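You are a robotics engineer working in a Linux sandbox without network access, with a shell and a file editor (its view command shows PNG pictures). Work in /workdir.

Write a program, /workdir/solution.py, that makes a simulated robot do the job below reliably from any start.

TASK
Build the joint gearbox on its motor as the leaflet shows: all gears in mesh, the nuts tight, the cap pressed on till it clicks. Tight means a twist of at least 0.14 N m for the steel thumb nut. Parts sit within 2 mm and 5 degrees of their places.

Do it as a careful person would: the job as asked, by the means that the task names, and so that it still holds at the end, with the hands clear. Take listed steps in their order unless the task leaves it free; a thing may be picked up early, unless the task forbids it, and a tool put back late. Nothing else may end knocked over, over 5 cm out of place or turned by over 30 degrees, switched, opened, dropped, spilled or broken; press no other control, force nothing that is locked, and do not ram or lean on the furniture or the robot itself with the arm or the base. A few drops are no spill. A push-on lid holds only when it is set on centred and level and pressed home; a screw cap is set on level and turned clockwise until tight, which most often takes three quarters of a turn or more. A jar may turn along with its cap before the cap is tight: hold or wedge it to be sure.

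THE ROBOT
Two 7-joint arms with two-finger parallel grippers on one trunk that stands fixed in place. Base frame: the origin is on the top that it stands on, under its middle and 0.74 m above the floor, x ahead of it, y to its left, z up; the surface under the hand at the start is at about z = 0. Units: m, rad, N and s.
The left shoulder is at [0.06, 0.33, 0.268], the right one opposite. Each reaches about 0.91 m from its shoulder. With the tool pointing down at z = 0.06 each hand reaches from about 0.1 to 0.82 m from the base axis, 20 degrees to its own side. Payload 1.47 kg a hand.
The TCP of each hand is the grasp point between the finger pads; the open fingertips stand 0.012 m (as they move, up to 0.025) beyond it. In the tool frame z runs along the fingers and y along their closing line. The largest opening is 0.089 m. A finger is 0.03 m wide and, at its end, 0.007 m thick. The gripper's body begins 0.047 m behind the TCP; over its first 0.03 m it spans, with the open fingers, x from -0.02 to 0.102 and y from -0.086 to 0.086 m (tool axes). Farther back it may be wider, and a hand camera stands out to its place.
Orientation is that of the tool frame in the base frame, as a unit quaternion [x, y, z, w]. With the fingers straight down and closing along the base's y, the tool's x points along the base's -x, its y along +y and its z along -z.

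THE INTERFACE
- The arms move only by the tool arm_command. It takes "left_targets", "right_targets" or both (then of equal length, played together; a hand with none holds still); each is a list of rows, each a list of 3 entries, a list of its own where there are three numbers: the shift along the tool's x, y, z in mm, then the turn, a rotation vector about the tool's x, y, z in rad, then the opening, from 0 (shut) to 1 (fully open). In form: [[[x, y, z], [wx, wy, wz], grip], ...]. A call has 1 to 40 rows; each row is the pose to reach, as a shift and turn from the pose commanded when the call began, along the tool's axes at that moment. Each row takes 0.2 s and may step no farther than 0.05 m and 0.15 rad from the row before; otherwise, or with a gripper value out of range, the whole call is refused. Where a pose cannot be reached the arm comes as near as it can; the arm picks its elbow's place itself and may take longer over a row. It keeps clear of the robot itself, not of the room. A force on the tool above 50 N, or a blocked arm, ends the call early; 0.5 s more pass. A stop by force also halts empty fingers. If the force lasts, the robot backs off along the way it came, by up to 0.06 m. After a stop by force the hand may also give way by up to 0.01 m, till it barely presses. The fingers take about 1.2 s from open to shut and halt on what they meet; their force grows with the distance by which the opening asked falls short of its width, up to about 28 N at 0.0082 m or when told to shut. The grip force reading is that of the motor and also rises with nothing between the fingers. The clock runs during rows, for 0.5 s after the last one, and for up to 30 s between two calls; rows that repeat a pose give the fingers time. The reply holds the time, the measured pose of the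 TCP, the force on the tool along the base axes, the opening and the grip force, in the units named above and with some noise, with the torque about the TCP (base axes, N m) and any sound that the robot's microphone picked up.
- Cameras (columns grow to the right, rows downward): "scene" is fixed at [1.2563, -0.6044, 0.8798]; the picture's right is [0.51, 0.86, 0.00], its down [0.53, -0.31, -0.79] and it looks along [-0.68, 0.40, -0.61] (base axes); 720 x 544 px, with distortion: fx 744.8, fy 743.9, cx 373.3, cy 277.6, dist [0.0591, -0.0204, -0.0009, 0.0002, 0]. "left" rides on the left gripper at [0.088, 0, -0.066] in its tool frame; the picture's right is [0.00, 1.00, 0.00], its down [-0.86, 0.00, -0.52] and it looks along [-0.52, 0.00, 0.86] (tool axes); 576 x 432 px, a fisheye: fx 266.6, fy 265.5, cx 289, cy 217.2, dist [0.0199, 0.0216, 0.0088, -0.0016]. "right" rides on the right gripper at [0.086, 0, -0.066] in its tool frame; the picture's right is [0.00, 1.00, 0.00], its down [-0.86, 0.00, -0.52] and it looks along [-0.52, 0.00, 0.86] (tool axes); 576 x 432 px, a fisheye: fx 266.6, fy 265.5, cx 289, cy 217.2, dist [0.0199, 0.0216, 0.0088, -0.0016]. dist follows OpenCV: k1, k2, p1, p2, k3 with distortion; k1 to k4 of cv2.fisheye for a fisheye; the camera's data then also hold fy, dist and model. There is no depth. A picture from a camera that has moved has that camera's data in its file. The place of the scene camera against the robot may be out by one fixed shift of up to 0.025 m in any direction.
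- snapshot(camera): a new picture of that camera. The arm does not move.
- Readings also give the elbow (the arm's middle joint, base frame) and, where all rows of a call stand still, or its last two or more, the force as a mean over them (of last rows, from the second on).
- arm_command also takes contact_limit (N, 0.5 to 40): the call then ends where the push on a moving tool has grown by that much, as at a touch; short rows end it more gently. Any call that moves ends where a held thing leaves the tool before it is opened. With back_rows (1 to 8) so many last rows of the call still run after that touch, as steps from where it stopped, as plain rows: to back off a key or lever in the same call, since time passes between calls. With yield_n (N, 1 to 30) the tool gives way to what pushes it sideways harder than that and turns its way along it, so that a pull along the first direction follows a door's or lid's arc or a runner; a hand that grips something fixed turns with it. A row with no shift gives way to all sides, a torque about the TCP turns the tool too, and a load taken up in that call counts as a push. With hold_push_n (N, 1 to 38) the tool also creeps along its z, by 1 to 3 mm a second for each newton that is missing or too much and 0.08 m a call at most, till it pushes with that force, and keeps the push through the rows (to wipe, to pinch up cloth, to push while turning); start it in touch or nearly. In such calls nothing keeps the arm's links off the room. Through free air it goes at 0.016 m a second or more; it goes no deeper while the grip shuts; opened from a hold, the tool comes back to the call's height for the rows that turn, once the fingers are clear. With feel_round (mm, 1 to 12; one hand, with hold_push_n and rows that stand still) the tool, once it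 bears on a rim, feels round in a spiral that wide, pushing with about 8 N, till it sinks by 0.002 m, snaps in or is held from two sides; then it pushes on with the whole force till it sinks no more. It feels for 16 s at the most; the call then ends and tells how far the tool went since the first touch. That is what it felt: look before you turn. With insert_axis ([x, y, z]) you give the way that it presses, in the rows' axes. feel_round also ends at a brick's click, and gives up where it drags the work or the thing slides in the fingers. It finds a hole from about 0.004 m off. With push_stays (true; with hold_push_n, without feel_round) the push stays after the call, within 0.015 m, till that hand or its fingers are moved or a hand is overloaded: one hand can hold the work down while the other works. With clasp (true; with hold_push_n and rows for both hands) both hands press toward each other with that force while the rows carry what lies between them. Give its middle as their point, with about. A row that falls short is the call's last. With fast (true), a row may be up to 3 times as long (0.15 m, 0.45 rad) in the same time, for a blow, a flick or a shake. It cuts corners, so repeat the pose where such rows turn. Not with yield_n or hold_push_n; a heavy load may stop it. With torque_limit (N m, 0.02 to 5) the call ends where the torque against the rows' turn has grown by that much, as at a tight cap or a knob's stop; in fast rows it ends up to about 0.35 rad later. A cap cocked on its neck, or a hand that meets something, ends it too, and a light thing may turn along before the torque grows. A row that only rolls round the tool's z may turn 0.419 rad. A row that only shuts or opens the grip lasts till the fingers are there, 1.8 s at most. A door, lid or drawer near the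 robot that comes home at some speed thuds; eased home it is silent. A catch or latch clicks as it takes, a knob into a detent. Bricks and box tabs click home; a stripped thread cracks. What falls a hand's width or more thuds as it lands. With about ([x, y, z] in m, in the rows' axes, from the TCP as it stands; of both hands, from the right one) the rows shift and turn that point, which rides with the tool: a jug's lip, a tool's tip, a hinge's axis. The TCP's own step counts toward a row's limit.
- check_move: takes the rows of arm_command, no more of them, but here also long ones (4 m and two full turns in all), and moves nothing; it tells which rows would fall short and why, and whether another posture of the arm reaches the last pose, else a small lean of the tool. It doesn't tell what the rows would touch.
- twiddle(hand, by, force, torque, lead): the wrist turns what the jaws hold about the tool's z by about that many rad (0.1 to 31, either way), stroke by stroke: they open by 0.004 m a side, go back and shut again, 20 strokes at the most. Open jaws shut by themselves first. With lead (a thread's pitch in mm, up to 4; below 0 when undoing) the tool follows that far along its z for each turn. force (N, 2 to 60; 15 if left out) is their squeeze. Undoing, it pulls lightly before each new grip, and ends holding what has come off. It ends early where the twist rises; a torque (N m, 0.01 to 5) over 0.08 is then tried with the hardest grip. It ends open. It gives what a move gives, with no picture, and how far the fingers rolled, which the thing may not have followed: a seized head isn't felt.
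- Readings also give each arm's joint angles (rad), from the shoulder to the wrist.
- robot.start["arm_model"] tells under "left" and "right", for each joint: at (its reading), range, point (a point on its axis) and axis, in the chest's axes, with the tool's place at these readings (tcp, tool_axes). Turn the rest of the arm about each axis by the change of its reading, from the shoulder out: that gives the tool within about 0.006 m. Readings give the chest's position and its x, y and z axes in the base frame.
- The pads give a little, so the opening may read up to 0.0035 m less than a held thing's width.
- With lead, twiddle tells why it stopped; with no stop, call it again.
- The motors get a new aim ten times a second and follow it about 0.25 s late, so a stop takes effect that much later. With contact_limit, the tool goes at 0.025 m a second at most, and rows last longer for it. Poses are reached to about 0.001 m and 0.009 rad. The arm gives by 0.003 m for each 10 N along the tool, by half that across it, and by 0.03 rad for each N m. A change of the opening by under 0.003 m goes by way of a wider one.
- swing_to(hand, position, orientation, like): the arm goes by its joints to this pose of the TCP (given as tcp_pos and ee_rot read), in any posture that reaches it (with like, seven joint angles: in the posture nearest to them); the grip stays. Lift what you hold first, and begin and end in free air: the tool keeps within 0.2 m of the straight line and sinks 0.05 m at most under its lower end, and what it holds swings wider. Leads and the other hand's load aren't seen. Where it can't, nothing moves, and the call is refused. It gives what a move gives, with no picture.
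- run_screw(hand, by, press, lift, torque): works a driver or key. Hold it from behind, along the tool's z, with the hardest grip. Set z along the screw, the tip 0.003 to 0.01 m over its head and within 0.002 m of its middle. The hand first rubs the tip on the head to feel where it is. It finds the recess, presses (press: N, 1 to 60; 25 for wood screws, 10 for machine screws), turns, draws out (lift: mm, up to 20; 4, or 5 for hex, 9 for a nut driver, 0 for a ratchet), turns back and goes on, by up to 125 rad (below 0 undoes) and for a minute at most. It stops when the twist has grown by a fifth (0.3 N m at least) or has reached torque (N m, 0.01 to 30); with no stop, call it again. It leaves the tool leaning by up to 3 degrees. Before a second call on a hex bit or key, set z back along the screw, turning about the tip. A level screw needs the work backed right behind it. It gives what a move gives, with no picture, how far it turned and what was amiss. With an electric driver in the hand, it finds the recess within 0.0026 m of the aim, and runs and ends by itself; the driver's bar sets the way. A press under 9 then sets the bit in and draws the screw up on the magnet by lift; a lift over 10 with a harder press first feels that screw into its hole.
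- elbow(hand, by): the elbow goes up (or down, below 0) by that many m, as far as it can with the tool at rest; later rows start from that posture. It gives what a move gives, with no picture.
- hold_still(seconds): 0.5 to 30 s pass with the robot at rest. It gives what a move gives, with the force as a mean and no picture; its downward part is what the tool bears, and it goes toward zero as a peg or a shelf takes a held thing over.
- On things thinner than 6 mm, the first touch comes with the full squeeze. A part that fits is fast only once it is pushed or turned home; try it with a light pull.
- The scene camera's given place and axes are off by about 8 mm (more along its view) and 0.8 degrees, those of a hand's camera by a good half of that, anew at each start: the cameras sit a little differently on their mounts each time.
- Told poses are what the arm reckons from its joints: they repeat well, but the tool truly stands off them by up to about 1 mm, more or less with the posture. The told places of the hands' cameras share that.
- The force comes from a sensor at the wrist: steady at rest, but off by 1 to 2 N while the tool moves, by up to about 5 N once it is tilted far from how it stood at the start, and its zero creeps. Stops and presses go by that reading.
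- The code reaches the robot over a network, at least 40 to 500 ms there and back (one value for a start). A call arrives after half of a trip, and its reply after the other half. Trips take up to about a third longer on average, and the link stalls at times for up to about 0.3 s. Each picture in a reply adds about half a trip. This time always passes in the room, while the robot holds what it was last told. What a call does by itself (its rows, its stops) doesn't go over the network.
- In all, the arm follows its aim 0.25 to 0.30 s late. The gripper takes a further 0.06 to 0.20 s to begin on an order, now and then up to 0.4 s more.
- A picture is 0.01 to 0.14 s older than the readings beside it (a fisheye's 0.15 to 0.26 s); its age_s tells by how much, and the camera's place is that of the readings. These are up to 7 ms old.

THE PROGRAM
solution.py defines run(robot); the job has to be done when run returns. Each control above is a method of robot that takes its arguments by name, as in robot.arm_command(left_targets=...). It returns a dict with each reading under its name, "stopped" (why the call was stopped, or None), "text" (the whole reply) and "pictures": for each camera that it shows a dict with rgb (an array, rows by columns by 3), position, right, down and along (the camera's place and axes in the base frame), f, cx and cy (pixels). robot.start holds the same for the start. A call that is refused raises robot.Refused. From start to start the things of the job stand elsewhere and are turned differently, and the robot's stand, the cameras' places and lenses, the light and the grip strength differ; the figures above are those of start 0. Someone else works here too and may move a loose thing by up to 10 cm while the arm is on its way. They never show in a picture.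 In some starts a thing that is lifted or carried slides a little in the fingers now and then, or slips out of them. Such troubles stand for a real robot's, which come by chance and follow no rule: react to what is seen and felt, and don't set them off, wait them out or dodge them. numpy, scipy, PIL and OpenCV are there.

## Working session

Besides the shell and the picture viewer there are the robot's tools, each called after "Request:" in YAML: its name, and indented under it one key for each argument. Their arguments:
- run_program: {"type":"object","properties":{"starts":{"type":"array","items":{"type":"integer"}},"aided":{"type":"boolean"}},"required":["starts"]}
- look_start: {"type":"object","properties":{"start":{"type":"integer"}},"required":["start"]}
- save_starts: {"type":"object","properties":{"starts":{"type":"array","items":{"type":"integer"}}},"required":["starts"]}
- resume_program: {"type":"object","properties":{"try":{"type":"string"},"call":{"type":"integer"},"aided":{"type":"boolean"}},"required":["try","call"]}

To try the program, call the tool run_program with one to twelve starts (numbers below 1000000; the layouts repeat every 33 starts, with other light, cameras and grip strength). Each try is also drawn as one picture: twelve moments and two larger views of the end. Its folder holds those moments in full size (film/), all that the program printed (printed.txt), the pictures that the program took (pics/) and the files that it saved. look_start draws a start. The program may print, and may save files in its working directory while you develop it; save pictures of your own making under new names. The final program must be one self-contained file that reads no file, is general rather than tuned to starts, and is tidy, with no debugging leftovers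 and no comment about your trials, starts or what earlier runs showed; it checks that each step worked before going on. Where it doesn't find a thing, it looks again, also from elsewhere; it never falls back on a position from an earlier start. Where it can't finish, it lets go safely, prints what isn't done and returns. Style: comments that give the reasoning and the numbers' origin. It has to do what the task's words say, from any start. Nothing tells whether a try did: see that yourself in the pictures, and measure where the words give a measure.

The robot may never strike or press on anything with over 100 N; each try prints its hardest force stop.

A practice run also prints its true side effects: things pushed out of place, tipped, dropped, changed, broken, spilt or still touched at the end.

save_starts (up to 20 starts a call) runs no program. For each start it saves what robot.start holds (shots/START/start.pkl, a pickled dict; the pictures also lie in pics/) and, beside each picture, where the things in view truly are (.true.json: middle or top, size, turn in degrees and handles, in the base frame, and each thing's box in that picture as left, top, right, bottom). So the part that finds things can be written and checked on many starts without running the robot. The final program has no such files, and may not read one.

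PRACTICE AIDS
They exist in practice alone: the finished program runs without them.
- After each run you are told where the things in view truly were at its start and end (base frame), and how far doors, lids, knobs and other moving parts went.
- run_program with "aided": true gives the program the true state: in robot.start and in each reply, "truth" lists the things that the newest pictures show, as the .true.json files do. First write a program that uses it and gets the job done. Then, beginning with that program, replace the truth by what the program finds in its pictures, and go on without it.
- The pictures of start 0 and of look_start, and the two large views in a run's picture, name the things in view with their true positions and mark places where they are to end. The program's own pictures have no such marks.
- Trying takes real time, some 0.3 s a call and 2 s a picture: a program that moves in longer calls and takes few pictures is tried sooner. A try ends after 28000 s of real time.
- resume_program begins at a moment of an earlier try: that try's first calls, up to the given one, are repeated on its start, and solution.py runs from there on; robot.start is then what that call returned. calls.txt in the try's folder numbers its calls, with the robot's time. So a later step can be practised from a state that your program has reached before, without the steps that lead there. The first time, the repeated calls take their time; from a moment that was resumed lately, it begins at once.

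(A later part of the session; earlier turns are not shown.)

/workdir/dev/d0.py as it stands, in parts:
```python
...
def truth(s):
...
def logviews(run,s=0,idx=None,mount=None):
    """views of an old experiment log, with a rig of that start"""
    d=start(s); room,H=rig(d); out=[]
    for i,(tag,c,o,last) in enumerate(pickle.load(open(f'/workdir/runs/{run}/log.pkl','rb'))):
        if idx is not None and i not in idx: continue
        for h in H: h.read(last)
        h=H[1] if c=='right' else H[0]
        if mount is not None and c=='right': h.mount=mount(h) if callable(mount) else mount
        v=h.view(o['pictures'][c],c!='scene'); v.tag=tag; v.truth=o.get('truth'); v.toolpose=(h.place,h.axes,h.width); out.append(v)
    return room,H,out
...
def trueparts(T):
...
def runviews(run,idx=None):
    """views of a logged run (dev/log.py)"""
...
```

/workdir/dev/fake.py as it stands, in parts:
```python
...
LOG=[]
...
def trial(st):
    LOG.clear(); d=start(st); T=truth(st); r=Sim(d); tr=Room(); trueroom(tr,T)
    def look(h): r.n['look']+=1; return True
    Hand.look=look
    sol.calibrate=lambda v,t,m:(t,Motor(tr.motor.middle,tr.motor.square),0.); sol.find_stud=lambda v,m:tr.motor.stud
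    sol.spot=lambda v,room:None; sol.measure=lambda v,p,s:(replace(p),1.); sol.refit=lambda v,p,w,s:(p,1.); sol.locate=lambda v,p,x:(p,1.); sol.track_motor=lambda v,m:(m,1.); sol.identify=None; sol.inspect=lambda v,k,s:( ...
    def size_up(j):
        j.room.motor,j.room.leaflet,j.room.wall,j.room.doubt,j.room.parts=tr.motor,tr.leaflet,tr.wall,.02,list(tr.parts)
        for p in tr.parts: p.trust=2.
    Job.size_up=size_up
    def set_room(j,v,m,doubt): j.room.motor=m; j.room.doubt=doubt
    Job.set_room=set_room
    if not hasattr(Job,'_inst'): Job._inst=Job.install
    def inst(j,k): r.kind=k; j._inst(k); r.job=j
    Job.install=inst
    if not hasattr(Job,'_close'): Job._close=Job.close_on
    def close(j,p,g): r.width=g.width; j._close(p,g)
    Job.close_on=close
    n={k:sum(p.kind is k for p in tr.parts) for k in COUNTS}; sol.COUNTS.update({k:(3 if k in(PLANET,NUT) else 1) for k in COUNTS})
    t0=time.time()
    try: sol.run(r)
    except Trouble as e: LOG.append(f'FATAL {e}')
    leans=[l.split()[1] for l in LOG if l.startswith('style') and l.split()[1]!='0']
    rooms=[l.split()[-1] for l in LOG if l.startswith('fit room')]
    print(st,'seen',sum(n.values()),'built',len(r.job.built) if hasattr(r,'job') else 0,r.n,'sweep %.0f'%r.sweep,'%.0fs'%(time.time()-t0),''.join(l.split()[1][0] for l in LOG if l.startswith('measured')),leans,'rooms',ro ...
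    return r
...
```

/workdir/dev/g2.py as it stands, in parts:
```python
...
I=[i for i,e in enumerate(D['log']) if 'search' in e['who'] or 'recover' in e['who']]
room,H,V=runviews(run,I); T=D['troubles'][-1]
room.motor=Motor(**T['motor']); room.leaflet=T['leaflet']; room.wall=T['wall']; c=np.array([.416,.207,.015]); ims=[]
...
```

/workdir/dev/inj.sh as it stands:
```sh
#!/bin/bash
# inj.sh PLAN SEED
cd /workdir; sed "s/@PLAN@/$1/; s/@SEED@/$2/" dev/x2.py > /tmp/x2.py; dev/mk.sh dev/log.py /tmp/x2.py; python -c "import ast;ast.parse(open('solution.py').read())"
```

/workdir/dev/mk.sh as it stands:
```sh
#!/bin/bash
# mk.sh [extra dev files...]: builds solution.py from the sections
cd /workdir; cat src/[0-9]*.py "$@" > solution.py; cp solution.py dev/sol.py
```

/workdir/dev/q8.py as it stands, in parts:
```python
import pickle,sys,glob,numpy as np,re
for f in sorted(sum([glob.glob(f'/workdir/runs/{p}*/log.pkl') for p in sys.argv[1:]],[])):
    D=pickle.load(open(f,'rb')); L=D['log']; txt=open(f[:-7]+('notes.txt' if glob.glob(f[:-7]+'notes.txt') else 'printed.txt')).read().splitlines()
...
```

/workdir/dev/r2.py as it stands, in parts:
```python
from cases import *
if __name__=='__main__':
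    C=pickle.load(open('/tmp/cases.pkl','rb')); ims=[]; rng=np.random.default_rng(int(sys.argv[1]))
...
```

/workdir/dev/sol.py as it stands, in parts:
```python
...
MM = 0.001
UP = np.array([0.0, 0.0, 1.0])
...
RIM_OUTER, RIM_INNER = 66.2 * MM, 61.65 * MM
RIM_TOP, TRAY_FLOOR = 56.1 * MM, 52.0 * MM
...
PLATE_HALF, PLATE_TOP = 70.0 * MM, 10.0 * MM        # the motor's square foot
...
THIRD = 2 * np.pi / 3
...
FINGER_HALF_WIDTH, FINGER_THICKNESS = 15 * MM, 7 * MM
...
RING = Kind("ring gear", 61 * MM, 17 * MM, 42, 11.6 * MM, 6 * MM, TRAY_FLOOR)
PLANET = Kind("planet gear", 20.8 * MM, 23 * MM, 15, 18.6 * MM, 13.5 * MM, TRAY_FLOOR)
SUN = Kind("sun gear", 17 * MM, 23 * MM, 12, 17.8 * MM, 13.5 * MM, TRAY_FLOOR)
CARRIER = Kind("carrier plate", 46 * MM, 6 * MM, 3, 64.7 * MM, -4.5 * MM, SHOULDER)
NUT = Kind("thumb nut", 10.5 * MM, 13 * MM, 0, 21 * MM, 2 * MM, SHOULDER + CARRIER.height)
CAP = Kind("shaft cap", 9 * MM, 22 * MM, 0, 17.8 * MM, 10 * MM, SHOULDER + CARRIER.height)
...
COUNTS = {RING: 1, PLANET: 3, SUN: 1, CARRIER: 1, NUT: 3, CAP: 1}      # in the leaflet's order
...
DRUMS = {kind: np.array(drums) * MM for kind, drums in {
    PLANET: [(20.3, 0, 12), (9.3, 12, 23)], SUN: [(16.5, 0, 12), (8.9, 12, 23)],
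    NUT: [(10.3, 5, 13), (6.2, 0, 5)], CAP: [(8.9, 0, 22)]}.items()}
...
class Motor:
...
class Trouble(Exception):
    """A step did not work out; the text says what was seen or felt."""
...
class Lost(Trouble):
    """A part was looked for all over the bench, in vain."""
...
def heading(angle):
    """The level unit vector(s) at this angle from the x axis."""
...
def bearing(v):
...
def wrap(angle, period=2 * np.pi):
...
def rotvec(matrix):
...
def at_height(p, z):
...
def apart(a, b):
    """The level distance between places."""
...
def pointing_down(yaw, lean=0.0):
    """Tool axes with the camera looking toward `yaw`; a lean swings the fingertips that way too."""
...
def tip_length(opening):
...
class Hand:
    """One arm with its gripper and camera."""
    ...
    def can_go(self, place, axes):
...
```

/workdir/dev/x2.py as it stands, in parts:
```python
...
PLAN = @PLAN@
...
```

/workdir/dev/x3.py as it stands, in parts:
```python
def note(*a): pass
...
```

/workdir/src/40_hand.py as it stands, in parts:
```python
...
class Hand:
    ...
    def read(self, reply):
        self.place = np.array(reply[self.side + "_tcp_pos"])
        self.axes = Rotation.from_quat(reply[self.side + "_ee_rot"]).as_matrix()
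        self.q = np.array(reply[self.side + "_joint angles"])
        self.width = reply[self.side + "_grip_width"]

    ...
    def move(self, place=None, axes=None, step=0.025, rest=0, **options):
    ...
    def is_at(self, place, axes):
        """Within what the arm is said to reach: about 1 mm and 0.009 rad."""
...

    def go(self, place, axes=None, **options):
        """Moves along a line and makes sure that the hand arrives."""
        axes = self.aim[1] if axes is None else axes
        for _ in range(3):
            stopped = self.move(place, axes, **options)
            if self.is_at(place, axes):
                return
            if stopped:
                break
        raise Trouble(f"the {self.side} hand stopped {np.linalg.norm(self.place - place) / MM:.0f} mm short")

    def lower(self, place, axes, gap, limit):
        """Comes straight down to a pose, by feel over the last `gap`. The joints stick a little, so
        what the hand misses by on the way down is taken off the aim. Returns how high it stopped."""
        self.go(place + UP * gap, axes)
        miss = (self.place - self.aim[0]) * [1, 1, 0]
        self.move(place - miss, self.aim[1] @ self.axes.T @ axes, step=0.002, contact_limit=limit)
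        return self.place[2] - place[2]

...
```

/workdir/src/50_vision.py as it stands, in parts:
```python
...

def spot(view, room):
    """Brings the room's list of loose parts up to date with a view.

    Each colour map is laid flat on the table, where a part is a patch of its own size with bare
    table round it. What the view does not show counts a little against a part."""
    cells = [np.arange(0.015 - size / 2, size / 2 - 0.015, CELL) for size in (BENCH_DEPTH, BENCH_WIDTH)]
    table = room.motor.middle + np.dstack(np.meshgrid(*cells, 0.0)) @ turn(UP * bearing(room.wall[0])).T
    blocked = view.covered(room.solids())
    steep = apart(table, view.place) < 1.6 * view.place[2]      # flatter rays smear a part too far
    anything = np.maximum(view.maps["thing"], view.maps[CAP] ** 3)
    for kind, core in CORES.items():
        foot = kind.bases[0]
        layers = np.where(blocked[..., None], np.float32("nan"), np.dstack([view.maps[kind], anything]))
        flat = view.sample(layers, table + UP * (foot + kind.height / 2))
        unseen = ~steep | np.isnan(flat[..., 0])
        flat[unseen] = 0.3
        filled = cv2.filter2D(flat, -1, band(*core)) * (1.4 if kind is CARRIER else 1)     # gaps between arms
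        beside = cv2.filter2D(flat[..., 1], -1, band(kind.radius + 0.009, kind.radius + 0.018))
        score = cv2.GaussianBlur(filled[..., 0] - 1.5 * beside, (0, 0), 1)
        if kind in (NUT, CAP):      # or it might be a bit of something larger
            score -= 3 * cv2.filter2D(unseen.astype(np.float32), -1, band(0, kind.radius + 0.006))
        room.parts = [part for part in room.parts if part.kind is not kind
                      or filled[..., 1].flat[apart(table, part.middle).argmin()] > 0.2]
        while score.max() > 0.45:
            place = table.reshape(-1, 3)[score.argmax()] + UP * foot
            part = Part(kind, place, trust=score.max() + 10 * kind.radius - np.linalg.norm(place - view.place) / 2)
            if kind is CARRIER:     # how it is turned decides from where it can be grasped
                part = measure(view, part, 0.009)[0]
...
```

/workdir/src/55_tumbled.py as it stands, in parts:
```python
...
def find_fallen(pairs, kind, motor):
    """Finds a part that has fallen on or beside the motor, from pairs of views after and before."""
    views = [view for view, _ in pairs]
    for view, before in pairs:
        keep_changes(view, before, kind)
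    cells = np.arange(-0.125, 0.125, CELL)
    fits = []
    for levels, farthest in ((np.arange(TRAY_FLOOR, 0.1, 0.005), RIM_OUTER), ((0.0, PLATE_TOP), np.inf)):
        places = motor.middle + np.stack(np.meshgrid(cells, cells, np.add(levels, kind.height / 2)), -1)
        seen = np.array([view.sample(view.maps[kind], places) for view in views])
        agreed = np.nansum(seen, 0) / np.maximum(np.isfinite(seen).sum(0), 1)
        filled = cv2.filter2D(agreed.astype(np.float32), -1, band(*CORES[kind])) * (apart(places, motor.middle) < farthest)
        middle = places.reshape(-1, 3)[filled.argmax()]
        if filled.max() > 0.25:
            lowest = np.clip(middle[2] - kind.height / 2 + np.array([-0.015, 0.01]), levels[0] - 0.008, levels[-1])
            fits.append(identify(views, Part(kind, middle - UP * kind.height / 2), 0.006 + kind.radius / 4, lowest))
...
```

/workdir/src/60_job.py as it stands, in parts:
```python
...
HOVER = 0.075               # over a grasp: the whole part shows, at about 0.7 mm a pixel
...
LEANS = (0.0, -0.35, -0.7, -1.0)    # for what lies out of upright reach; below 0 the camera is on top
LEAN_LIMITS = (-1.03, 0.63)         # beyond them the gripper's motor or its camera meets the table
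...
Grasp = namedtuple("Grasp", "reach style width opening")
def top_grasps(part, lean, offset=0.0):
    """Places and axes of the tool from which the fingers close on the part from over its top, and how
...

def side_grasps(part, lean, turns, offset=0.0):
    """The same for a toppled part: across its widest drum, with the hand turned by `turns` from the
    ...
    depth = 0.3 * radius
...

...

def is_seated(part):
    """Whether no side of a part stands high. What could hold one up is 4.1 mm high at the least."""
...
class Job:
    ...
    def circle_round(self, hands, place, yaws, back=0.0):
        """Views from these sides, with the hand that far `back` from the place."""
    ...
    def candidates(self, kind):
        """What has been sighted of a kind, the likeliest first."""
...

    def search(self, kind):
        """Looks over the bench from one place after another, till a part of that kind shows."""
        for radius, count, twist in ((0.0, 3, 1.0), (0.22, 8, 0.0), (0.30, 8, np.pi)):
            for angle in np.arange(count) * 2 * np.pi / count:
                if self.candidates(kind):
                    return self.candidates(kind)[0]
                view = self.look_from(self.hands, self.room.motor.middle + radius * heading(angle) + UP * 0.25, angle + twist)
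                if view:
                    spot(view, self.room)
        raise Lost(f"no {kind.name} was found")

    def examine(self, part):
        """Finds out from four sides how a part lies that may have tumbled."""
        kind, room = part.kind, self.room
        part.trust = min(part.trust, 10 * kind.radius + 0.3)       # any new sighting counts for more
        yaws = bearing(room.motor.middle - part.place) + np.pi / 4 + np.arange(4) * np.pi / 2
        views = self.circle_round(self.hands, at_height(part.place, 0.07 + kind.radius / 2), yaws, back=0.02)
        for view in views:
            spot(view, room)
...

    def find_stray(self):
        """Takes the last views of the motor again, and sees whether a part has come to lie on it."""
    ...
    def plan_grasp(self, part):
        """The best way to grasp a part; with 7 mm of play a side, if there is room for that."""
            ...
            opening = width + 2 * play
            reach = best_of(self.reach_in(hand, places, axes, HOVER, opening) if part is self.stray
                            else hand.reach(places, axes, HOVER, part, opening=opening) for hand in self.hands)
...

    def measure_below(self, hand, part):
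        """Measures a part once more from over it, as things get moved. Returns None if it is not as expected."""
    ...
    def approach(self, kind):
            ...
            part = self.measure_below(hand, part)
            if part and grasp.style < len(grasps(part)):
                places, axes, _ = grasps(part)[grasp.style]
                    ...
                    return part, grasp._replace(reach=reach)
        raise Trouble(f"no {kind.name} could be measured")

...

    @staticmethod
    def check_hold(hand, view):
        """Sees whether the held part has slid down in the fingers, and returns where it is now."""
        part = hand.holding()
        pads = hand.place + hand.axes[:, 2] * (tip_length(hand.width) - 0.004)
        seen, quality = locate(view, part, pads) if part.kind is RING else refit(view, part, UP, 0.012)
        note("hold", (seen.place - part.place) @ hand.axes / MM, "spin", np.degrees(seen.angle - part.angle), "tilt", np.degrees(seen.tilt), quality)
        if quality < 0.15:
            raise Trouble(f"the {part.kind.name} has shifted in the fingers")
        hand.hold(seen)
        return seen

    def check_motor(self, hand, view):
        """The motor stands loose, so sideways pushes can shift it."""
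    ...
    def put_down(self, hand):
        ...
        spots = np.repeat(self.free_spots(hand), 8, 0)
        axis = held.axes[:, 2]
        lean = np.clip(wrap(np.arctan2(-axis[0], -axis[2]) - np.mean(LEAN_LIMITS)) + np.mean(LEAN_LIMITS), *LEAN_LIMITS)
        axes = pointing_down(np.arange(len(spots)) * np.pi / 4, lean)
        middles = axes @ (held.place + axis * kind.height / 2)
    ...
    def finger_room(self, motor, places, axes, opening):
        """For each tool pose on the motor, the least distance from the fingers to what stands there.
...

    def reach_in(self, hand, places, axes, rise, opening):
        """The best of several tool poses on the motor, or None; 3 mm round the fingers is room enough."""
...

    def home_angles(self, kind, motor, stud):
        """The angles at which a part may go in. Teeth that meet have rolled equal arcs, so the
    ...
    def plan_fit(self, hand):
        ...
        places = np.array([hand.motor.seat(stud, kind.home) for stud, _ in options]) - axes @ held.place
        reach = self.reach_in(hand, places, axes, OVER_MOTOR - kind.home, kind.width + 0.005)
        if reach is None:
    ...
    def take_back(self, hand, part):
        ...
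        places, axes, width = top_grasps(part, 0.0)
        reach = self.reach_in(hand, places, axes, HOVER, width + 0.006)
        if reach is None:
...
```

View /workdir/pics/lost.png

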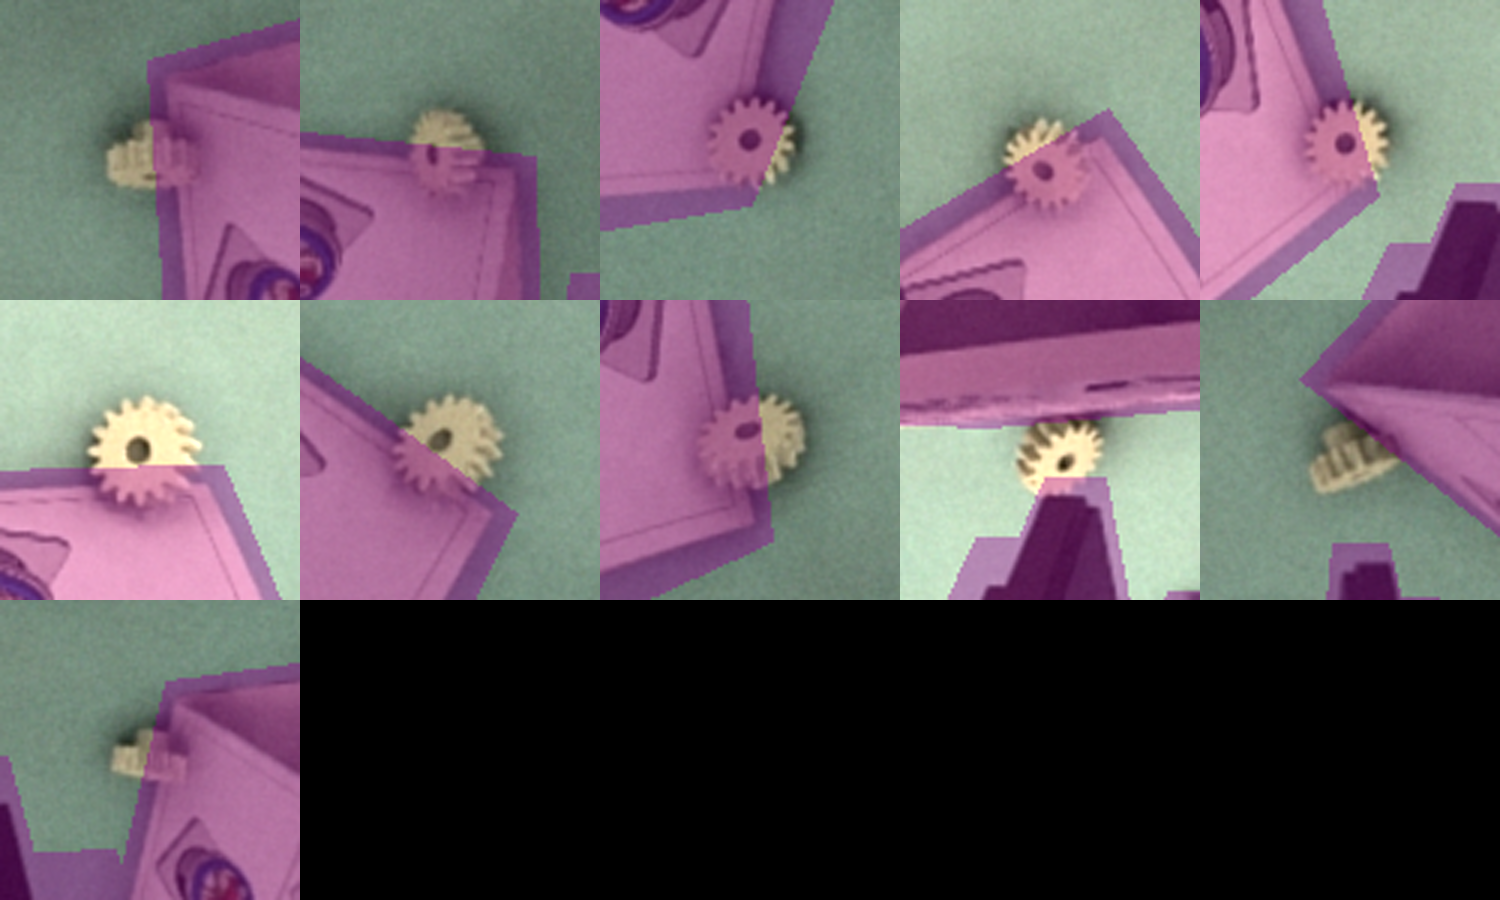

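```bash
cd /workdir; python - <<'EOF'
def sub(p,a,b,n=1):
    s=open(p).read(); assert s.count(a)>=1,(p,a); open(p,'w').write(s.replace(a,b))
V,J,T,H='src/50_vision.py','src/60_job.py','src/55_tumbled.py','src/40_hand.py'
sub(V,'def spot(view, room):','def spot(view, room, missing=None):')
sub(V,'''What the view does not show counts a little against a part."""''','''What the view does not show counts a little against a part, but in favour of
    one of the `missing` kind, which may have rolled up against something."""''')
sub(V,'flat[unseen] = 0.3\n','flat[unseen] = 0.7 if kind is missing else 0.3, 0.3\n')
sub(V,"if kind in (NUT, CAP):      # or it might","if kind in (NUT, CAP) and kind is not missing:      # or it might")
s=open(J).read()
old=s[s.index("    def search(self, kind):"):s.index("    def examine(self, part):")]
sub(J,old,'''    def search(self, kind):
        """Looks over the bench from one place after another, till a part of that kind shows."""
        views = []
        for radius, count, twist in ((0.0, 3, 1.0), (0.22, 8, 0.0), (0.30, 8, np.pi)):
            for angle in np.arange(count) * 2 * np.pi / count:
                if self.candidates(kind):
                    return self.candidates(kind)[0]
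                place = self.room.motor.middle + radius * heading(angle) + UP * 0.25
                for view in self.circle_round(self.hands, place, [angle + twist]):
                    spot(view, self.room)
                    views.append(view)
        for view in views:
            spot(view, self.room, missing=kind)
        if not self.candidates(kind):
            raise Lost(f"no {kind.name} was found")
        return self.candidates(kind)[0]

''')
old=s[s.index("def side_grasps("):s.index("def is_seated(")]
sub(J,old,'''def side_grasps(part, lean, turns):
    """The same for a toppled part: across its widest drum, with the hand turned by `turns` from the
    bearing of its axis. Leaning the hand the other way then turns it toward upright."""
    (radius, low, high), axis = DRUMS[part.kind][0], part.axes[:, 2]
    waist, tip = part.place + axis * (low + high) / 2, tip_length(2 * radius)
    # The pads reach well past the waist, but their lower corner stays 1 mm over the ground.
    depth = 0.3 * radius
    spare = waist[2] - part.lowest - 0.001 - depth * np.cos(lean)
    shift = np.sign(lean) * max(FINGER_HALF_WIDTH - spare / max(abs(np.sin(lean)), 1e-3), 0)
    axes = pointing_down(bearing(axis) + (np.arange(12) * np.pi / 6 if abs(axis[2]) > 0.95 else np.array(turns)), lean)
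    return waist - axes @ [shift, 0, tip - depth], axes, 2 * radius


def pinches(part):
    """Grasps with upright fingers on whatever sticks out of a cramped spot, the deepest and squarest
    first. Rubber pads hold up to about 0.5 rad off square, unless both touch only with their ends."""
    spokes = heading(np.arange(72) * np.pi / 36)
    skin = np.vstack([radius * spokes + UP * z for radius, *ends in DRUMS[part.kind] for z in np.linspace(*ends, 9)])
    skin = part.place + skin @ part.axes.T
    summit, found = at_height(part.middle, skin[:, 2].max()), []
    for yaw, offset, bite in itertools.product(np.arange(18) * np.pi / 18, (0, 0.01, -0.01), (0.012, 0.008, 0.005)):
        axes = pointing_down(yaw + np.array([0, np.pi]))
        points = (skin - summit) @ axes[0]
        points = points[(np.abs(points[:, 0] - offset) < FINGER_HALF_WIDTH) & (points[:, 2] < bite)]
        if len(points):
            one, two = (points[across > across.max() - 0.0004].mean(0) for across in (-points[:, 1], points[:, 1]))
            width = two[1] - one[1]
            skew = np.arctan2(np.linalg.norm((two - one)[::2]), width)
            if skew < 0.5 and min(one[2], two[2]) < bite - 0.0015 and width > 0.008:
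                place = summit + axes[0] @ [offset, one[1] + width / 2, bite - tip_length(width)]
                found.append((skew + 20 * abs(offset) - 40 * bite, (np.array([place, place]), axes, width)))
    return [style for _, style in sorted(found, key=lambda pinch: pinch[0])]


def grasps(part):
    """All styles of grasp, the best first. The last ones are only good for getting a part out of a corner."""
    styles = []
    if part.kind not in DRUMS or part.slope < 0.6:
        styles += [top_grasps(part, lean) for lean in LEANS] + [top_grasps(part, 0.0, offset) for offset in (0.01, -0.01)]
    if part.kind in DRUMS and not part.standing:
        styles += [side_grasps(part, lean, [np.pi * (lean > 0)]) for lean in (*LEAN_LIMITS, -0.7, 0.3)]
        styles += [side_grasps(part, lean, [0, np.pi]) for lean in LEANS]
    return styles + (pinches(part) if part.kind in DRUMS else [])


def righting_lean(held):
    """The lean of the hand that brings a held part nearest to upright. A gear falls onto its foot from
    up to 0.9 rad, but does not stay on its edge; short of that it is laid on its rim and its hub."""
    axis, middle = held.axes[:, 2], np.mean(LEAN_LIMITS)
    upright = wrap(np.arctan2(-axis[0], -axis[2]) - middle) + middle
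    short = upright - np.clip(upright, *LEAN_LIMITS)
    if held.kind in (PLANET, SUN) and abs(short) > 0.9:
        (rim, _, _), (hub, low, high) = DRUMS[held.kind]
        upright -= np.sign(short) * (np.pi / 2 + np.arctan2(rim - hub, high - low))
    return np.clip(upright, *LEAN_LIMITS)


''')
sub(J,'''        axis = held.axes[:, 2]
        lean = np.clip(wrap(np.arctan2(-axis[0], -axis[2]) - np.mean(LEAN_LIMITS)) + np.mean(LEAN_LIMITS), *LEAN_LIMITS)
''','''        axis, lean = held.axes[:, 2], righting_lean(held)
''')
old=s[s.index("    def reach_in("):s.index("    def home_angles(")]
sub(J,old,'''    def reach_in(self, hand, places, axes, rise, width, opening):
        """The best of several tool poses on the motor, or None; 3 mm round the fingers is room enough."""
        room = np.minimum(*(self.finger_room(hand.motor, places, axes, size) for size in (width, opening)))
        if (room < -0.0015).all():
            return None
        extra = np.where(room < -0.0015, np.inf, 600 * np.maximum(0.003 - room, 0))
        reach = hand.reach(places, axes, rise, self.room.motor, extra, opening)
        if reach: note("fit room", room[reach.index] / MM)
        return reach

''')
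sub(J,"self.reach_in(hand, places, axes, HOVER, opening) if part","self.reach_in(hand, places, axes, HOVER, width, opening) if part")
sub(J,"OVER_MOTOR - kind.home, kind.width + 0.005)","OVER_MOTOR - kind.home, kind.width, kind.width + 0.005)")
sub(J,"self.reach_in(hand, places, axes, HOVER, width + 0.006)","self.reach_in(hand, places, axes, HOVER, width, width + 0.006)")
sub(T,"for levels, farthest in ((np.arange(TRAY_FLOOR, 0.1, 0.005), RIM_OUTER), ((0.0, PLATE_TOP), np.inf)):",
 "floor = TRAY_FLOOR - (0.001 if kind in DRUMS else 0.008)        # a wide part may hang over the rim\n    for levels, farthest in ((np.arange(floor, 0.1, 0.005), RIM_OUTER), ((-0.001, PLATE_TOP), np.inf)):")
sub(T,"np.array([-0.015, 0.01]), levels[0] - 0.008, levels[-1])","np.array([-0.02, 0.01]), levels[0], levels[-1])")
s=open(H).read()
old=s[s.index("    def go(self, place"):s.index("    def lower(self")]
sub(H,old,'''    def go(self, place, axes=None, **options):
        """Moves along a line and makes sure that the hand arrives, or all but."""
        axes = self.aim[1] if axes is None else axes
        for _ in range(3):
            stopped = self.move(place, axes, **options)
            if stopped or self.is_at(place, axes):
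                break
        short = np.linalg.norm(self.place - place)
        if short > (0.0016 if stopped else 0.004):
            raise Trouble(f"the {self.side} hand stopped {short / MM:.0f} mm short")

''')
EOF
dev/mk.sh; grep -n "left hand stopped" -B12 runs/026_start21/notes.txt | cut -c1-200; cat > dev/g3.py <<'EOF'
from d0 import *
import glob,re
sol.note=lambda *a:None
KEY={'ring':RING,'planet':PLANET,'sun':SUN,'carrier':CARRIER,'nut':NUT,'cap':CAP}
def strays(run):
    D=pickle.load(open(f'/workdir/runs/{run}/log.pkl','rb')); L=D['log']; out=[]; i=0
    while i<len(L):
        if 'find_stray' in L[i]['who']:
            I=[]
            while i<len(L) and 'find_stray' in L[i]['who']: I.append(i); i+=1
            B=[]
            for k in I:
                c=L[k]['cam']; q=np.array(L[k]['last'][c+'_tcp_pos']); r=np.array(L[k]['last'][c+'_ee_rot'])
                B.append(max(j for j in range(I[0]) if L[j]['cam']==c and 'find_stray' not in L[j]['who'] and np.linalg.norm(np.array(L[j]['last'][c+'_tcp_pos'])-q)<.004 and abs(r@L[j]['last'][c+'_ee_rot'])>.999 and not L[j]['held']))
            T=[t for t in D['troubles'] if t['pic']<=I[0]]; tr=[t for t in T if 'slipped' in t['trace'].splitlines()[-1]][-1]
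            name=[n for n in KEY if n in tr['trace'].splitlines()[-1].split('the ')[1]][0]; out.append((I,B,name,T[-1]))
        else: i+=1
    return out
if __name__=='__main__':
  for f in sorted(sum([glob.glob(f'/workdir/runs/{p}*/log.pkl') for p in sys.argv[1:]],[])):
    run=f.split('/')[-2]; last=None
    for I,B,name,T in strays(run):
        room,H,V=runviews(run,I+B); byi={v.i:v for v in V}; kind=KEY[name]; motor=Motor(**T['motor'])
        tt={tuple(t['centre']):t for i in I for t in byi[i].truth if name in t['name']}
        old={tuple(np.round(t['centre'],3)) for i in B for t in byi[i].truth if name in t['name']}
        tt=[t for c,t in tt.items() if apart(c,motor.middle)<.15 and all(np.linalg.norm(np.subtract(c,o))>.003 for o in old)]
        t0=time.time(); p,q=find_fallen([(byi[i],byi[b]) for i,b in zip(I,B)],kind,motor); txt=''
        if p and q>.15:
            job=Job.__new__(Job); job.hands=H; job.room=room; room.motor,room.leaflet,room.wall,room.doubt=motor,T['leaflet'],T['wall'],.003; job.stray=p
            job.built=[]
            for t in trueparts(byi[B[0]].truth):
                if apart(t.place,motor.middle)<.04 and abs(t.place[2]-t.kind.home)<.002: job.built.append((t.kind,None if COUNTS[t.kind]==1 else int(round(wrap(bearing(t.place-motor.middle)-motor.stud)/THIRD))%3))
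            for h in H: h.motor=motor
            g=job.plan_grasp(p); txt='style %d/%d w %.1f open %.1f'%(g.style,len(grasps(p)),g.width/MM,g.opening/MM) if g else 'NO GRASP'
        print(run[4:],name,[(((np.array(t['centre'])-motor.middle)/MM).round().tolist(),t['tilt']) for t in tt],'->',p and ((p.middle-motor.middle)/MM).round(),p and round(np.degrees(p.slope)),'q %.2f'%q,txt,'%.0fs'%(time.time()-t0),flush=True)
EOF
cd dev; OMP_NUM_THREADS=1 python g3.py 026
```

```text
42-t260 grip planet gear 18.90 [-0.1  0.   0. ]
43-t261 gripped [-0.  0.  0.] 0.98 0.62
44-t263 fit room 1.38
45-t265 glide 8 [-0.1  0.   0.1 -0.  -0.   0.   0. ] 0.16
46-t268 glide 12 [-0.3  0.   0.3  0.  -0.1 -0.   0. ] 0.35
47-t273 INJECT motor planet gear [388.7 -14.6 122.1]
48-t273    TRUTH  [([570.0, -17.0, 12.0], 0), ([368.0, 2.0, 64.0], 180), ([394.0, -170.0, 12.0], 0)] motor [370. -29.   0.]
49-t273 TROUBLE the planet gear slipped out of the fingers
50-t279    TILTED 40 planet gear [0.368, 0.002, 0.064] 180
51-t310 stray planet gear [367.6   0.9  62.7] slope 172.92 az -88.24 low 50.12 0.88
52-t310 fit room -1.22
53-t315 style 1 left 54.60
54:t320 TROUBLE the left hand stopped 2 mm shortTraceback (most recent call last):
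  File "/workdir/dev/g3.py", line 22, in <module>
    for I,B,name,T in strays(run):
                      ~~~~~~^^^^^
  File "/workdir/dev/g3.py", line 14, in strays
    B.append(max(j for j in range(I[0]) if L[j]['cam']==c and 'find_stray' not in L[j]['who'] and np.linalg.norm(np.array(L[j]['last'][c+'_tcp_pos'])-q)<.004 and abs(r@L[j]['last'][c+'_ee_rot'])>.999 and not L[j]['held']))
             ~~~^^^^^^^^^^^^^^^^^^^^^^^^^^^^^^^^^^^^^^^^^^^^^^^^^^^^^^^^^^^^^^^^^^^^^^^^^^^^^^^^^^^^^^^^^^^^^^^^^^^^^^^^^^^^^^^^^^^^^^^^^^^^^^^^^^^^^^^^^^^^^^^^^^^^^^^^^^^^^^^^^^^^^^^^^^^^^^^^^^^^^^^^^^^^^^^^^^^^^^^^^^^^^
ValueError: max() iterable argument is empty
```

```bash
cd /workdir/dev; sed -i 's/-q)<.004 and abs(r@L\[j\]\[.last.\]\[c+._ee_rot.\])>.999/-q)<.012 and abs(r@L[j]["last"][c+"_ee_rot"])>.99/' g3.py; (OMP_NUM_THREADS=1 python g3.py 026_start0 026_start1 > /tmp/a.txt 2>&1 &  OMP_NUM_THREADS=1 python g3.py 026_start2 026_start5 026_start7 > /tmp/b.txt 2>&1; wait); cat /tmp/a.txt /tmp/b.txt
```

```text
start0 planet [([55.0, -100.0, 12.0], 180)] -> [ 56. -99.  12.] 166 q 0.61 style 0/78 w 40.6 open 54.6 1s
start0 planet [([8.0, -30.0, 71.0], 28)] -> [  9. -30.  70.] 26 q 0.81 style 0/72 w 18.6 open 32.6 3s
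start0 planet [] -> [-107. -107.   11.] 1 q 0.71 style 0/114 w 18.6 open 32.6 1s
start0 carrier [([27.0, 30.0, 80.0], 24)] -> [28. 24. 81.] 25 q 0.64 style 0/6 w 64.7 open 78.7 1s
start10 planet [([10.0, 81.0, 12.0], 180)] -> [10. 78. 13.] 163 q 0.32 style 0/53 w 40.6 open 54.6 1s
start10 planet [] -> None None q 0.00  0s
start10 planet [([103.0, -79.0, 12.0], 0)] -> [104. -78.  11.] 0 q 0.48 style 0/114 w 18.6 open 32.6 1s
start10 planet [([-121.0, -3.0, 12.0], 0)] -> [-121.   -5.   12.] 3 q 0.49 style 0/128 w 18.6 open 32.6 1s
start10 carrier [([-116.0, -40.0, 3.0], 180)] -> [-120.  -36.    2.] 0 q 0.38 style 0/6 w 64.7 open 78.7 1s
start10 carrier [] -> [106. 103.   4.] 2 q 0.08  1s
start12 planet [] -> None None q 0.00  0s
start12 planet [([16.0, -120.0, 12.0], 0)] -> [  16. -113.   14.] 134 q 0.16 style 4/9 w 40.6 open 54.6 2s
start14 ring [([-0.0, 1.0, 63.0], 2)] -> [ 0.  1. 62.] 2 q 0.63 style 0/6 w 11.6 open 25.6 1s
start14 planet [] -> None None q 0.00  0s
start14 planet [([-26.0, -4.0, 74.0], 44)] -> [-26.  -4.  73.] 42 q 0.54 style 8/35 w 36.5 open 50.5 1s
start2 planet [] -> None None q 0.00  0s
start2 planet [([-146.0, -14.0, 14.0], 133)] -> None None q 0.00  0s
start2 planet [([-124.0, -62.0, 12.0], 0)] -> [-123.  -63.   11.] 0 q 0.75 style 0/114 w 18.6 open 32.6 1s
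start2 planet [([-31.0, 114.0, 12.0], 180)] -> [-30. 113.  11.] 175 q 0.82 style 0/170 w 40.6 open 54.6 3s
start2 planet [] -> None None q 0.00  0s
start2 sun [([4.0, -38.0, 67.0], 116)] -> [  3. -38.  66.] 116 q 0.78 style 8/20 w 30.4 open 44.4 1s
start21 ring [] -> None None q 0.00  0s
start21 planet [([-2.0, 31.0, 64.0], 180)] -> [-2. 30. 63.] 175 q 0.89 style 26/170 w 40.4 open 54.4 3s
start21 planet [([-2.0, 31.0, 64.0], 180)] -> [-2. 30. 63.] 175 q 0.82 style 27/170 w 40.4 open 54.4 1s
start21 planet [] -> None None q 0.00  0s
start21 planet [] -> None None q 0.00  0s
start5 carrier [([21.0, -42.0, 74.0], 10)] -> [ 14. -43.  76.] 5 q 0.49 style 0/6 w 64.7 open 78.7 1s
start7 planet [] -> None None q 0.00  0s
start7 planet [] -> None None q 0.00  0s
start7 planet [] -> None None q 0.00  0s
```

```bash
cd /workdir; python - <<'EOF'
def sub(p,a,b,n=1):
    s=open(p).read(); assert s.count(a)>=1,(p,a); open(p,'w').write(s.replace(a,b))
J='src/60_job.py'; s=open(J).read()
old=s[s.index("            if part and grasp.style < len(grasps(part)):"):s.index('        raise Trouble(f"no {kind.name} could be measured")')]
sub(J,old,'''            grasp = part and self.adjust_grasp(part, grasp)
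            if grasp:
                return part, grasp
''')
sub(J,'''    def measure_below(self, hand, part):''','''    @staticmethod
    def adjust_grasp(part, grasp):
        """Much the same grasp for the part as it has been measured since, or None."""
        hand = grasp.reach.hand
        for style, (places, axes, width) in enumerate(grasps(part)):
            close = (apart(places, hand.place) < 0.03) & (np.linalg.norm(rotvec(hand.axes.T @ axes), axis=1) < 0.3)
            if close.any() and abs(width - grasp.width) < 0.002 and (style == 0) == (grasp.style == 0):
                reach = hand.reach(places[close], axes[close], HOVER, part, opening=grasp.opening)
                if reach and hand.can_go(reach.place, reach.axes):
                    return Grasp(reach, style, width, grasp.opening)
        return None

    def measure_below(self, hand, part):''')
sub(J,"    return styles + (pinches(part) if part.kind in DRUMS else [])","    return [style for style in styles if len(style[0])] + (pinches(part) if part.kind in DRUMS else [])")
EOF
cat >> dev/x2.py <<'EOF'
_seat = Job.check_seat
def seat(self, hand, kind, stud):
    part, views = _seat(self, hand, kind, stud)
    key = ("back", kind)
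    if kind.name.split()[0] in PLAN.get("back", ()) and key not in STATE:
        STATE[key] = 1; note("INJECT back", kind.name)
        global is_seated
        keep = is_seated
        def once(p):
            global is_seated
            is_seated = keep; return False
        is_seated = once
    return part, views
Job.check_seat = seat
_move = Hand.move
def mv(self, *a, **k):
    if PLAN.get("softcap") and k.get("contact_limit") == 24: k["contact_limit"] = 7
    return _move(self, *a, **k)
Hand.move = mv
EOF
dev/mk.sh; cd dev; (OMP_NUM_THREADS=1 python fake.py $(seq 0 16) > /tmp/a.txt 2>&1 &  OMP_NUM_THREADS=1 python fake.py $(seq 17 32) > /tmp/b.txt 2>&1; wait); cat /tmp/a.txt /tmp/b.txt | grep -v "is built" | cut -c1-220
```

```text
0 seen 10 built 10 {'swing': 51, 'rows': 852, 'look': 75} sweep 93 3s llllllrrrrr ['1'] rooms ['7.9', '1.4', '1.4', '2.2', '2.5', '1.4', '3.5', '4.0', '4.0', '4.0']
1 seen 10 built 10 {'swing': 55, 'rows': 830, 'look': 75} sweep 91 3s llrlllrrrrr ['1'] rooms ['7.9', '1.6', '1.6', '1.4', '1.3', '1.5', '4.0', '4.0', '4.0', '4.0']
2 seen 10 built 10 {'swing': 58, 'rows': 930, 'look': 77} sweep 97 4s lllllrrllrll ['1', '2'] rooms ['7.9', '2.0', '3.5', '1.4', '2.3', '2.5', '4.0', '4.0', '4.0', '4.0']
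3 seen 10 built 10 {'swing': 56, 'rows': 1068, 'look': 81} sweep 96 4s rllllllllrllll ['2', '2', '1', '1'] rooms ['7.9', '3.4', '3.4', '3.5', '2.5', '1.4', '4.0', '4.0', '3.5', '4.0']
4 seen 10 built 10 {'swing': 56, 'rows': 917, 'look': 77} sweep 92 3s rrrllllrrrrr ['1', '1'] rooms ['3.0', '2.8', '2.0', '3.5', '2.3', '2.5', '3.5', '4.0', '4.0', '4.0']
5 seen 10 built 10 {'swing': 54, 'rows': 926, 'look': 77} sweep 93 4s lllllllllrrr ['1', '2'] rooms ['5.0', '2.8', '1.4', '1.4', '2.3', '1.4', '4.0', '3.5', '3.5', '4.0']
6 seen 10 built 10 {'swing': 49, 'rows': 898, 'look': 77} sweep 84 3s lllrrrrrrrrr ['1', '1'] rooms ['6.8', '2.8', '3.5', '3.4', '2.5', '1.4', '4.0', '3.5', '3.5', '4.0']
7 seen 10 built 10 {'swing': 58, 'rows': 903, 'look': 77} sweep 105 4s lllrlllrrrrl ['2', '1'] rooms ['7.7', '3.5', '3.4', '2.7', '1.3', '1.4', '4.0', '4.0', '4.0', '4.0']
8 seen 10 built 10 {'swing': 51, 'rows': 899, 'look': 77} sweep 95 3s llllllllllll ['1', '2'] rooms ['6.8', '2.7', '1.4', '3.5', '2.3', '1.4', '4.0', '3.5', '4.0', '4.0']
9 seen 10 built 10 {'swing': 56, 'rows': 931, 'look': 77} sweep 94 3s llrlllllrrrr ['1', '1'] rooms ['6.8', '3.5', '1.6', '2.0', '2.5', '2.5', '4.0', '4.0', '4.0', '4.0']
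10 seen 10 built 10 {'swing': 57, 'rows': 819, 'look': 75} sweep 98 3s rlrllrlllll ['1'] rooms ['7.9', '2.2', '2.2', '3.5', '2.5', '1.4', '3.5', '3.5', '3.5', '4.0']
11 seen 10 built 10 {'swing': 51, 'rows': 839, 'look': 75} sweep 100 3s rrllllllrll ['1'] rooms ['6.8', '1.4', '3.4', '2.7', '2.3', '1.4', '4.0', '4.0', '4.0', '4.0']
12 seen 10 built 10 {'swing': 57, 'rows': 837, 'look': 75} sweep 92 3s lrrllllrrrr ['1'] rooms ['6.8', '2.8', '3.4', '2.0', '2.3', '1.4', '4.0', '4.0', '4.0', '4.0']
13 seen 10 built 10 {'swing': 54, 'rows': 965, 'look': 79} sweep 98 3s llrrrrrrlrrrr ['1', '1', '1'] rooms ['5.0', '2.7', '2.0', '2.7', '2.3', '2.5', '4.0', '4.0', '4.0', '4.0']
14 seen 10 built 10 {'swing': 53, 'rows': 772, 'look': 73} sweep 101 3s rrllrrrlll [] rooms ['7.7', '2.0', '2.2', '1.6', '2.5', '1.5', '4.0', '4.0', '3.5', '4.0']
15 seen 10 built 10 {'swing': 61, 'rows': 996, 'look': 79} sweep 107 4s rlrrlllrrllll ['1', '2', '1'] rooms ['7.9', '2.2', '2.8', '1.4', '2.5', '1.4', '4.0', '4.1', '4.0', '4.0']
16 seen 10 built 10 {'swing': 52, 'rows': 799, 'look': 73} sweep 92 3s rrrrlllrrr [] rooms ['7.7', '2.7', '2.2', '2.1', '2.3', '1.4', '4.0', '4.0', '4.0', '4.0']
17 seen 10 built 10 {'swing': 57, 'rows': 881, 'look': 75} sweep 104 4s llrllrrllrr ['2'] rooms ['4.0', '2.1', '3.4', '1.6', '2.5', '1.5', '4.0', '4.0', '4.0', '4.0']
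Traceback (most recent call last):
  File "/workdir/dev/fake.py", line 58, in <module>
    for st in map(int,sys.argv[1:]): trial(st)
                                     ~~~~~^^^^
  File "/workdir/dev/fake.py", line 51, in trial
    try: sol.run(r)
         ~~~~~~~^^^
  File "/workdir/dev/sol.py", line 2005, in run
    job.persist(lambda: job.install(kind), 12)
    ~~~~~~~~~~~^^^^^^^^^^^^^^^^^^^^^^^^^^^^^^^
  File "/workdir/dev/sol.py", line 1982, in persist
    return step()
  File "/workdir/dev/sol.py", line 2005, in <lambda>
    job.persist(lambda: job.install(kind), 12)
                        ~~~~~~~~~~~^^^^^^
  File "/workdir/dev/fake.py", line 44, in inst
    def inst(j,k): r.kind=k; j._inst(k); r.job=j
                             ~~~~~~~^^^
  File "/workdir/dev/sol.py", line 1940, in install
    hand = self.fetch(kind)
  File "/workdir/dev/sol.py", line 1692, in fetch
    part, grasp = self.approach(kind)
                  ~~~~~~~~~~~~~^^^^^^
  File "/workdir/dev/sol.py", line 1602, in approach
    part = self.search(kind)
  File "/workdir/dev/sol.py", line 1513, in search
    spot(view, self.room, missing=kind)
    ~~~~^^^^^^^^^^^^^^^^^^^^^^^^^^^^^^^
TypeError: trial.<locals>.<lambda>() got an unexpected keyword argument 'missing'
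```

```bash
cd /workdir/dev; sed -i 's/sol.spot=lambda v,room:None/sol.spot=lambda v,room,missing=None:None/' fake.py; (OMP_NUM_THREADS=1 python fake.py $(seq 18 25) > /tmp/a.txt 2>&1 &  OMP_NUM_THREADS=1 python fake.py $(seq 26 32) > /tmp/b.txt 2>&1; wait); cat /tmp/a.txt /tmp/b.txt | grep -v "is built" | cut -c1-220; cd ..; dev/inj.sh "dict(thumb=['motor'],shaft=['motor'],back=['ring','planet','sun','carrier','thumb'],softcap=1)" 0
```

```text
Stopped, as no shaft cap was found. Not fitted: shaft cap.
18 seen 10 built 9 {'swing': 92, 'rows': 1068, 'look': 100} sweep 133 25s llllllllllrrrrl ['1', '1', '2', '1', '1', '1'] rooms ['5.0', '3.4', '1.4', '3.5', '1.3', '1.5', '4.0', '4.0', '3.5']
19 seen 10 built 10 {'swing': 52, 'rows': 816, 'look': 75} sweep 90 3s rrllrrrrlll ['1'] rooms ['5.0', '2.0', '1.4', '1.4', '2.5', '1.5', '4.0', '4.0', '4.0', '4.0']
20 seen 10 built 10 {'swing': 51, 'rows': 763, 'look': 73} sweep 92 3s lrrrlrrrrr [] rooms ['5.0', '2.1', '2.0', '2.0', '2.5', '1.5', '4.0', '4.0', '4.0', '4.0']
21 seen 10 built 10 {'swing': 52, 'rows': 829, 'look': 75} sweep 88 3s lllllllllll ['1'] rooms ['5.0', '3.4', '3.5', '2.2', '2.3', '1.4', '4.0', '4.0', '4.0', '4.0']
22 seen 10 built 10 {'swing': 52, 'rows': 897, 'look': 77} sweep 90 3s rrrrrrrrrrrr ['1', '1'] rooms ['6.8', '2.7', '1.4', '-0.7', '2.3', '2.5', '4.0', '4.0', '3.5', '4.0']
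23 seen 10 built 10 {'swing': 50, 'rows': 890, 'look': 77} sweep 93 3s lllllllrrlll ['2', '1'] rooms ['7.9', '2.2', '2.0', '2.7', '2.5', '1.4', '4.0', '3.5', '4.0', '4.0']
24 seen 10 built 10 {'swing': 52, 'rows': 1020, 'look': 79} sweep 96 3s lllllllllllrr ['1', '1', '2'] rooms ['7.9', '2.0', '1.6', '2.8', '2.5', '2.5', '4.0', '3.5', '4.0', '4.0']
25 seen 10 built 10 {'swing': 58, 'rows': 828, 'look': 75} sweep 95 3s rrlrrllllll ['2'] rooms ['5.9', '1.6', '2.2', '2.0', '2.3', '1.5', '4.0', '4.0', '4.0', '4.0']
26 seen 10 built 10 {'swing': 58, 'rows': 869, 'look': 77} sweep 102 4s llrlllllllrr ['2', '1'] rooms ['5.9', '1.4', '2.7', '3.4', '2.3', '1.4', '4.0', '4.0', '3.5', '4.0']
27 seen 10 built 10 {'swing': 54, 'rows': 812, 'look': 75} sweep 93 3s llllrrrrrrr ['1'] rooms ['5.0', '3.4', '1.6', '3.4', '2.3', '1.4', '4.0', '4.0', '4.0', '4.0']
28 seen 10 built 10 {'swing': 64, 'rows': 918, 'look': 77} sweep 100 4s lrlrrllrrrll ['1', '1'] rooms ['4.0', '3.5', '2.8', '2.0', '2.3', '1.4', '4.0', '4.0', '4.0', '4.0']
29 seen 10 built 10 {'swing': 58, 'rows': 1029, 'look': 79} sweep 102 4s llrrlllrlllll ['1', '1', '2'] rooms ['7.7', '3.5', '2.1', '3.4', '2.3', '2.5', '4.0', '4.0', '4.0', '4.0']
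30 seen 10 built 10 {'swing': 54, 'rows': 910, 'look': 77} sweep 89 3s rrrlllllllll ['1', '2'] rooms ['7.9', '2.7', '2.2', '3.4', '2.3', '1.5', '4.0', '4.0', '4.0', '4.0']
31 seen 10 built 10 {'swing': 56, 'rows': 975, 'look': 79} sweep 89 3s llllllrrrrrrr ['1', '1', '1'] rooms ['5.9', '3.4', '3.4', '3.5', '2.5', '1.4', '4.0', '4.0', '4.0', '4.0']
32 seen 10 built 10 {'swing': 51, 'rows': 946, 'look': 77} sweep 93 3s llllllllllrr ['1', '2'] rooms ['7.7', '2.2', '2.8', '3.4', '2.3', '2.5', '4.0', '4.0', '4.0', '4.0']
```

```bash
cd /workdir; dev/mk.sh; cd dev; cat > g4.py <<'EOF'
from fake import *
r=trial(int(sys.argv[1])); print('\n'.join(LOG[-25:]))
for t in truth(int(sys.argv[1])): print(t['name'],t['centre'],t['yaw'])
print(r.job.room.leaflet,r.job.room.wall)
EOF
OMP_NUM_THREADS=1 python g4.py 18 | cut -c1-200
```

```text
Stopped, as no shaft cap was found. Not fitted: shaft cap.
18 seen 10 built 9 {'swing': 92, 'rows': 1068, 'look': 100} sweep 133 26s llllllllllrrrrl ['1', '1', '2', '1', '1', '1'] rooms ['5.0', '3.4', '1.4', '3.5', '1.3', '1.5', '4.0', '4.0', '3.5']
style 1 right 35.0
measured right thumb nut [ 219.3 -290.2    6.5] 105.0 0.0 1.0
grip thumb nut 21.0 [0. 0. 0.]
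gripped [0. 0. 0.] 0.0 1.0
glide 7 [ 0. -0.  0.  0.  0.  0.  0.] 0.00
put down thumb nut [ 240.6 -226.6    4.5] lean -0.3 slope 0.0 low -2.0 high 0.0
style 0 left 35.0
measured left thumb nut [ 240.6 -226.6    6.5] 150.0 0.0 1.0
grip thumb nut 21.0 [-0.  0. -0.]
gripped [0. 0. 0.] 0.0 1.0
fit room 3.5
glide 7 [-0. -0.  0.  0.  0. -0. -0.] 0.00
glide 7 [-0. -0.  0.  0.  0. -0. -0.] 0.00
motor [0. 0. 0.] 0.0 1.0
hold [0. 0. 0.] spin 0.0 tilt [-0. -0.] 1.0
fit room 3.5
hold [0. 0. 0.] spin 0.0 tilt [-0. -0.] 1.0
nut high 5.0 [-0.  0.  5.]
twiddle [-0.  0.] 5.0 torque asked None 5
inspect 3 thumb nut [0. 0. 0.] 1.7 [0. 0.] 1.0
no grasp shaft cap [160. 156.   0.] False
no grasp shaft cap [160. 156.   0.] False
no grasp shaft cap [160. 156.   0.] False
no grasp shaft cap [160. 156.   0.] False
no grasp shaft cap [160. 156.   0.] False
ring gear [0.409, 0.285, 0.009] -173.0
planet gear [0.413, -0.014, 0.012] 77.0
planet gear [0.57, 0.233, 0.012] 164.0
planet gear [0.509, 0.14, 0.012] -140.0
sun gear [0.336, 0.149, 0.012] 28.0
carrier plate [0.155, -0.062, 0.017] -116.0
steel thumb nut [0.069, -0.195, 0.007] 52.0
steel thumb nut [0.095, 0.047, 0.007] -50.0
steel thumb nut [0.193, -0.25, 0.007] 77.0
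shaft cap [0.16, 0.156, 0.011] -119.0
gearbox leaflet [0.523, -0.151, 0.133] -126.0
joint motor [0.283, 0.028, 0.047] -135.0
round wooden block [0.149, -0.059, 0.007] 142.0
(array([ 0.445, -0.094,  0.   ]), array([ 0.809, -0.588,  0.   ])) (array([ 0.707, -0.707,  0.   ]), np.float64(0.6303122292025696))
```

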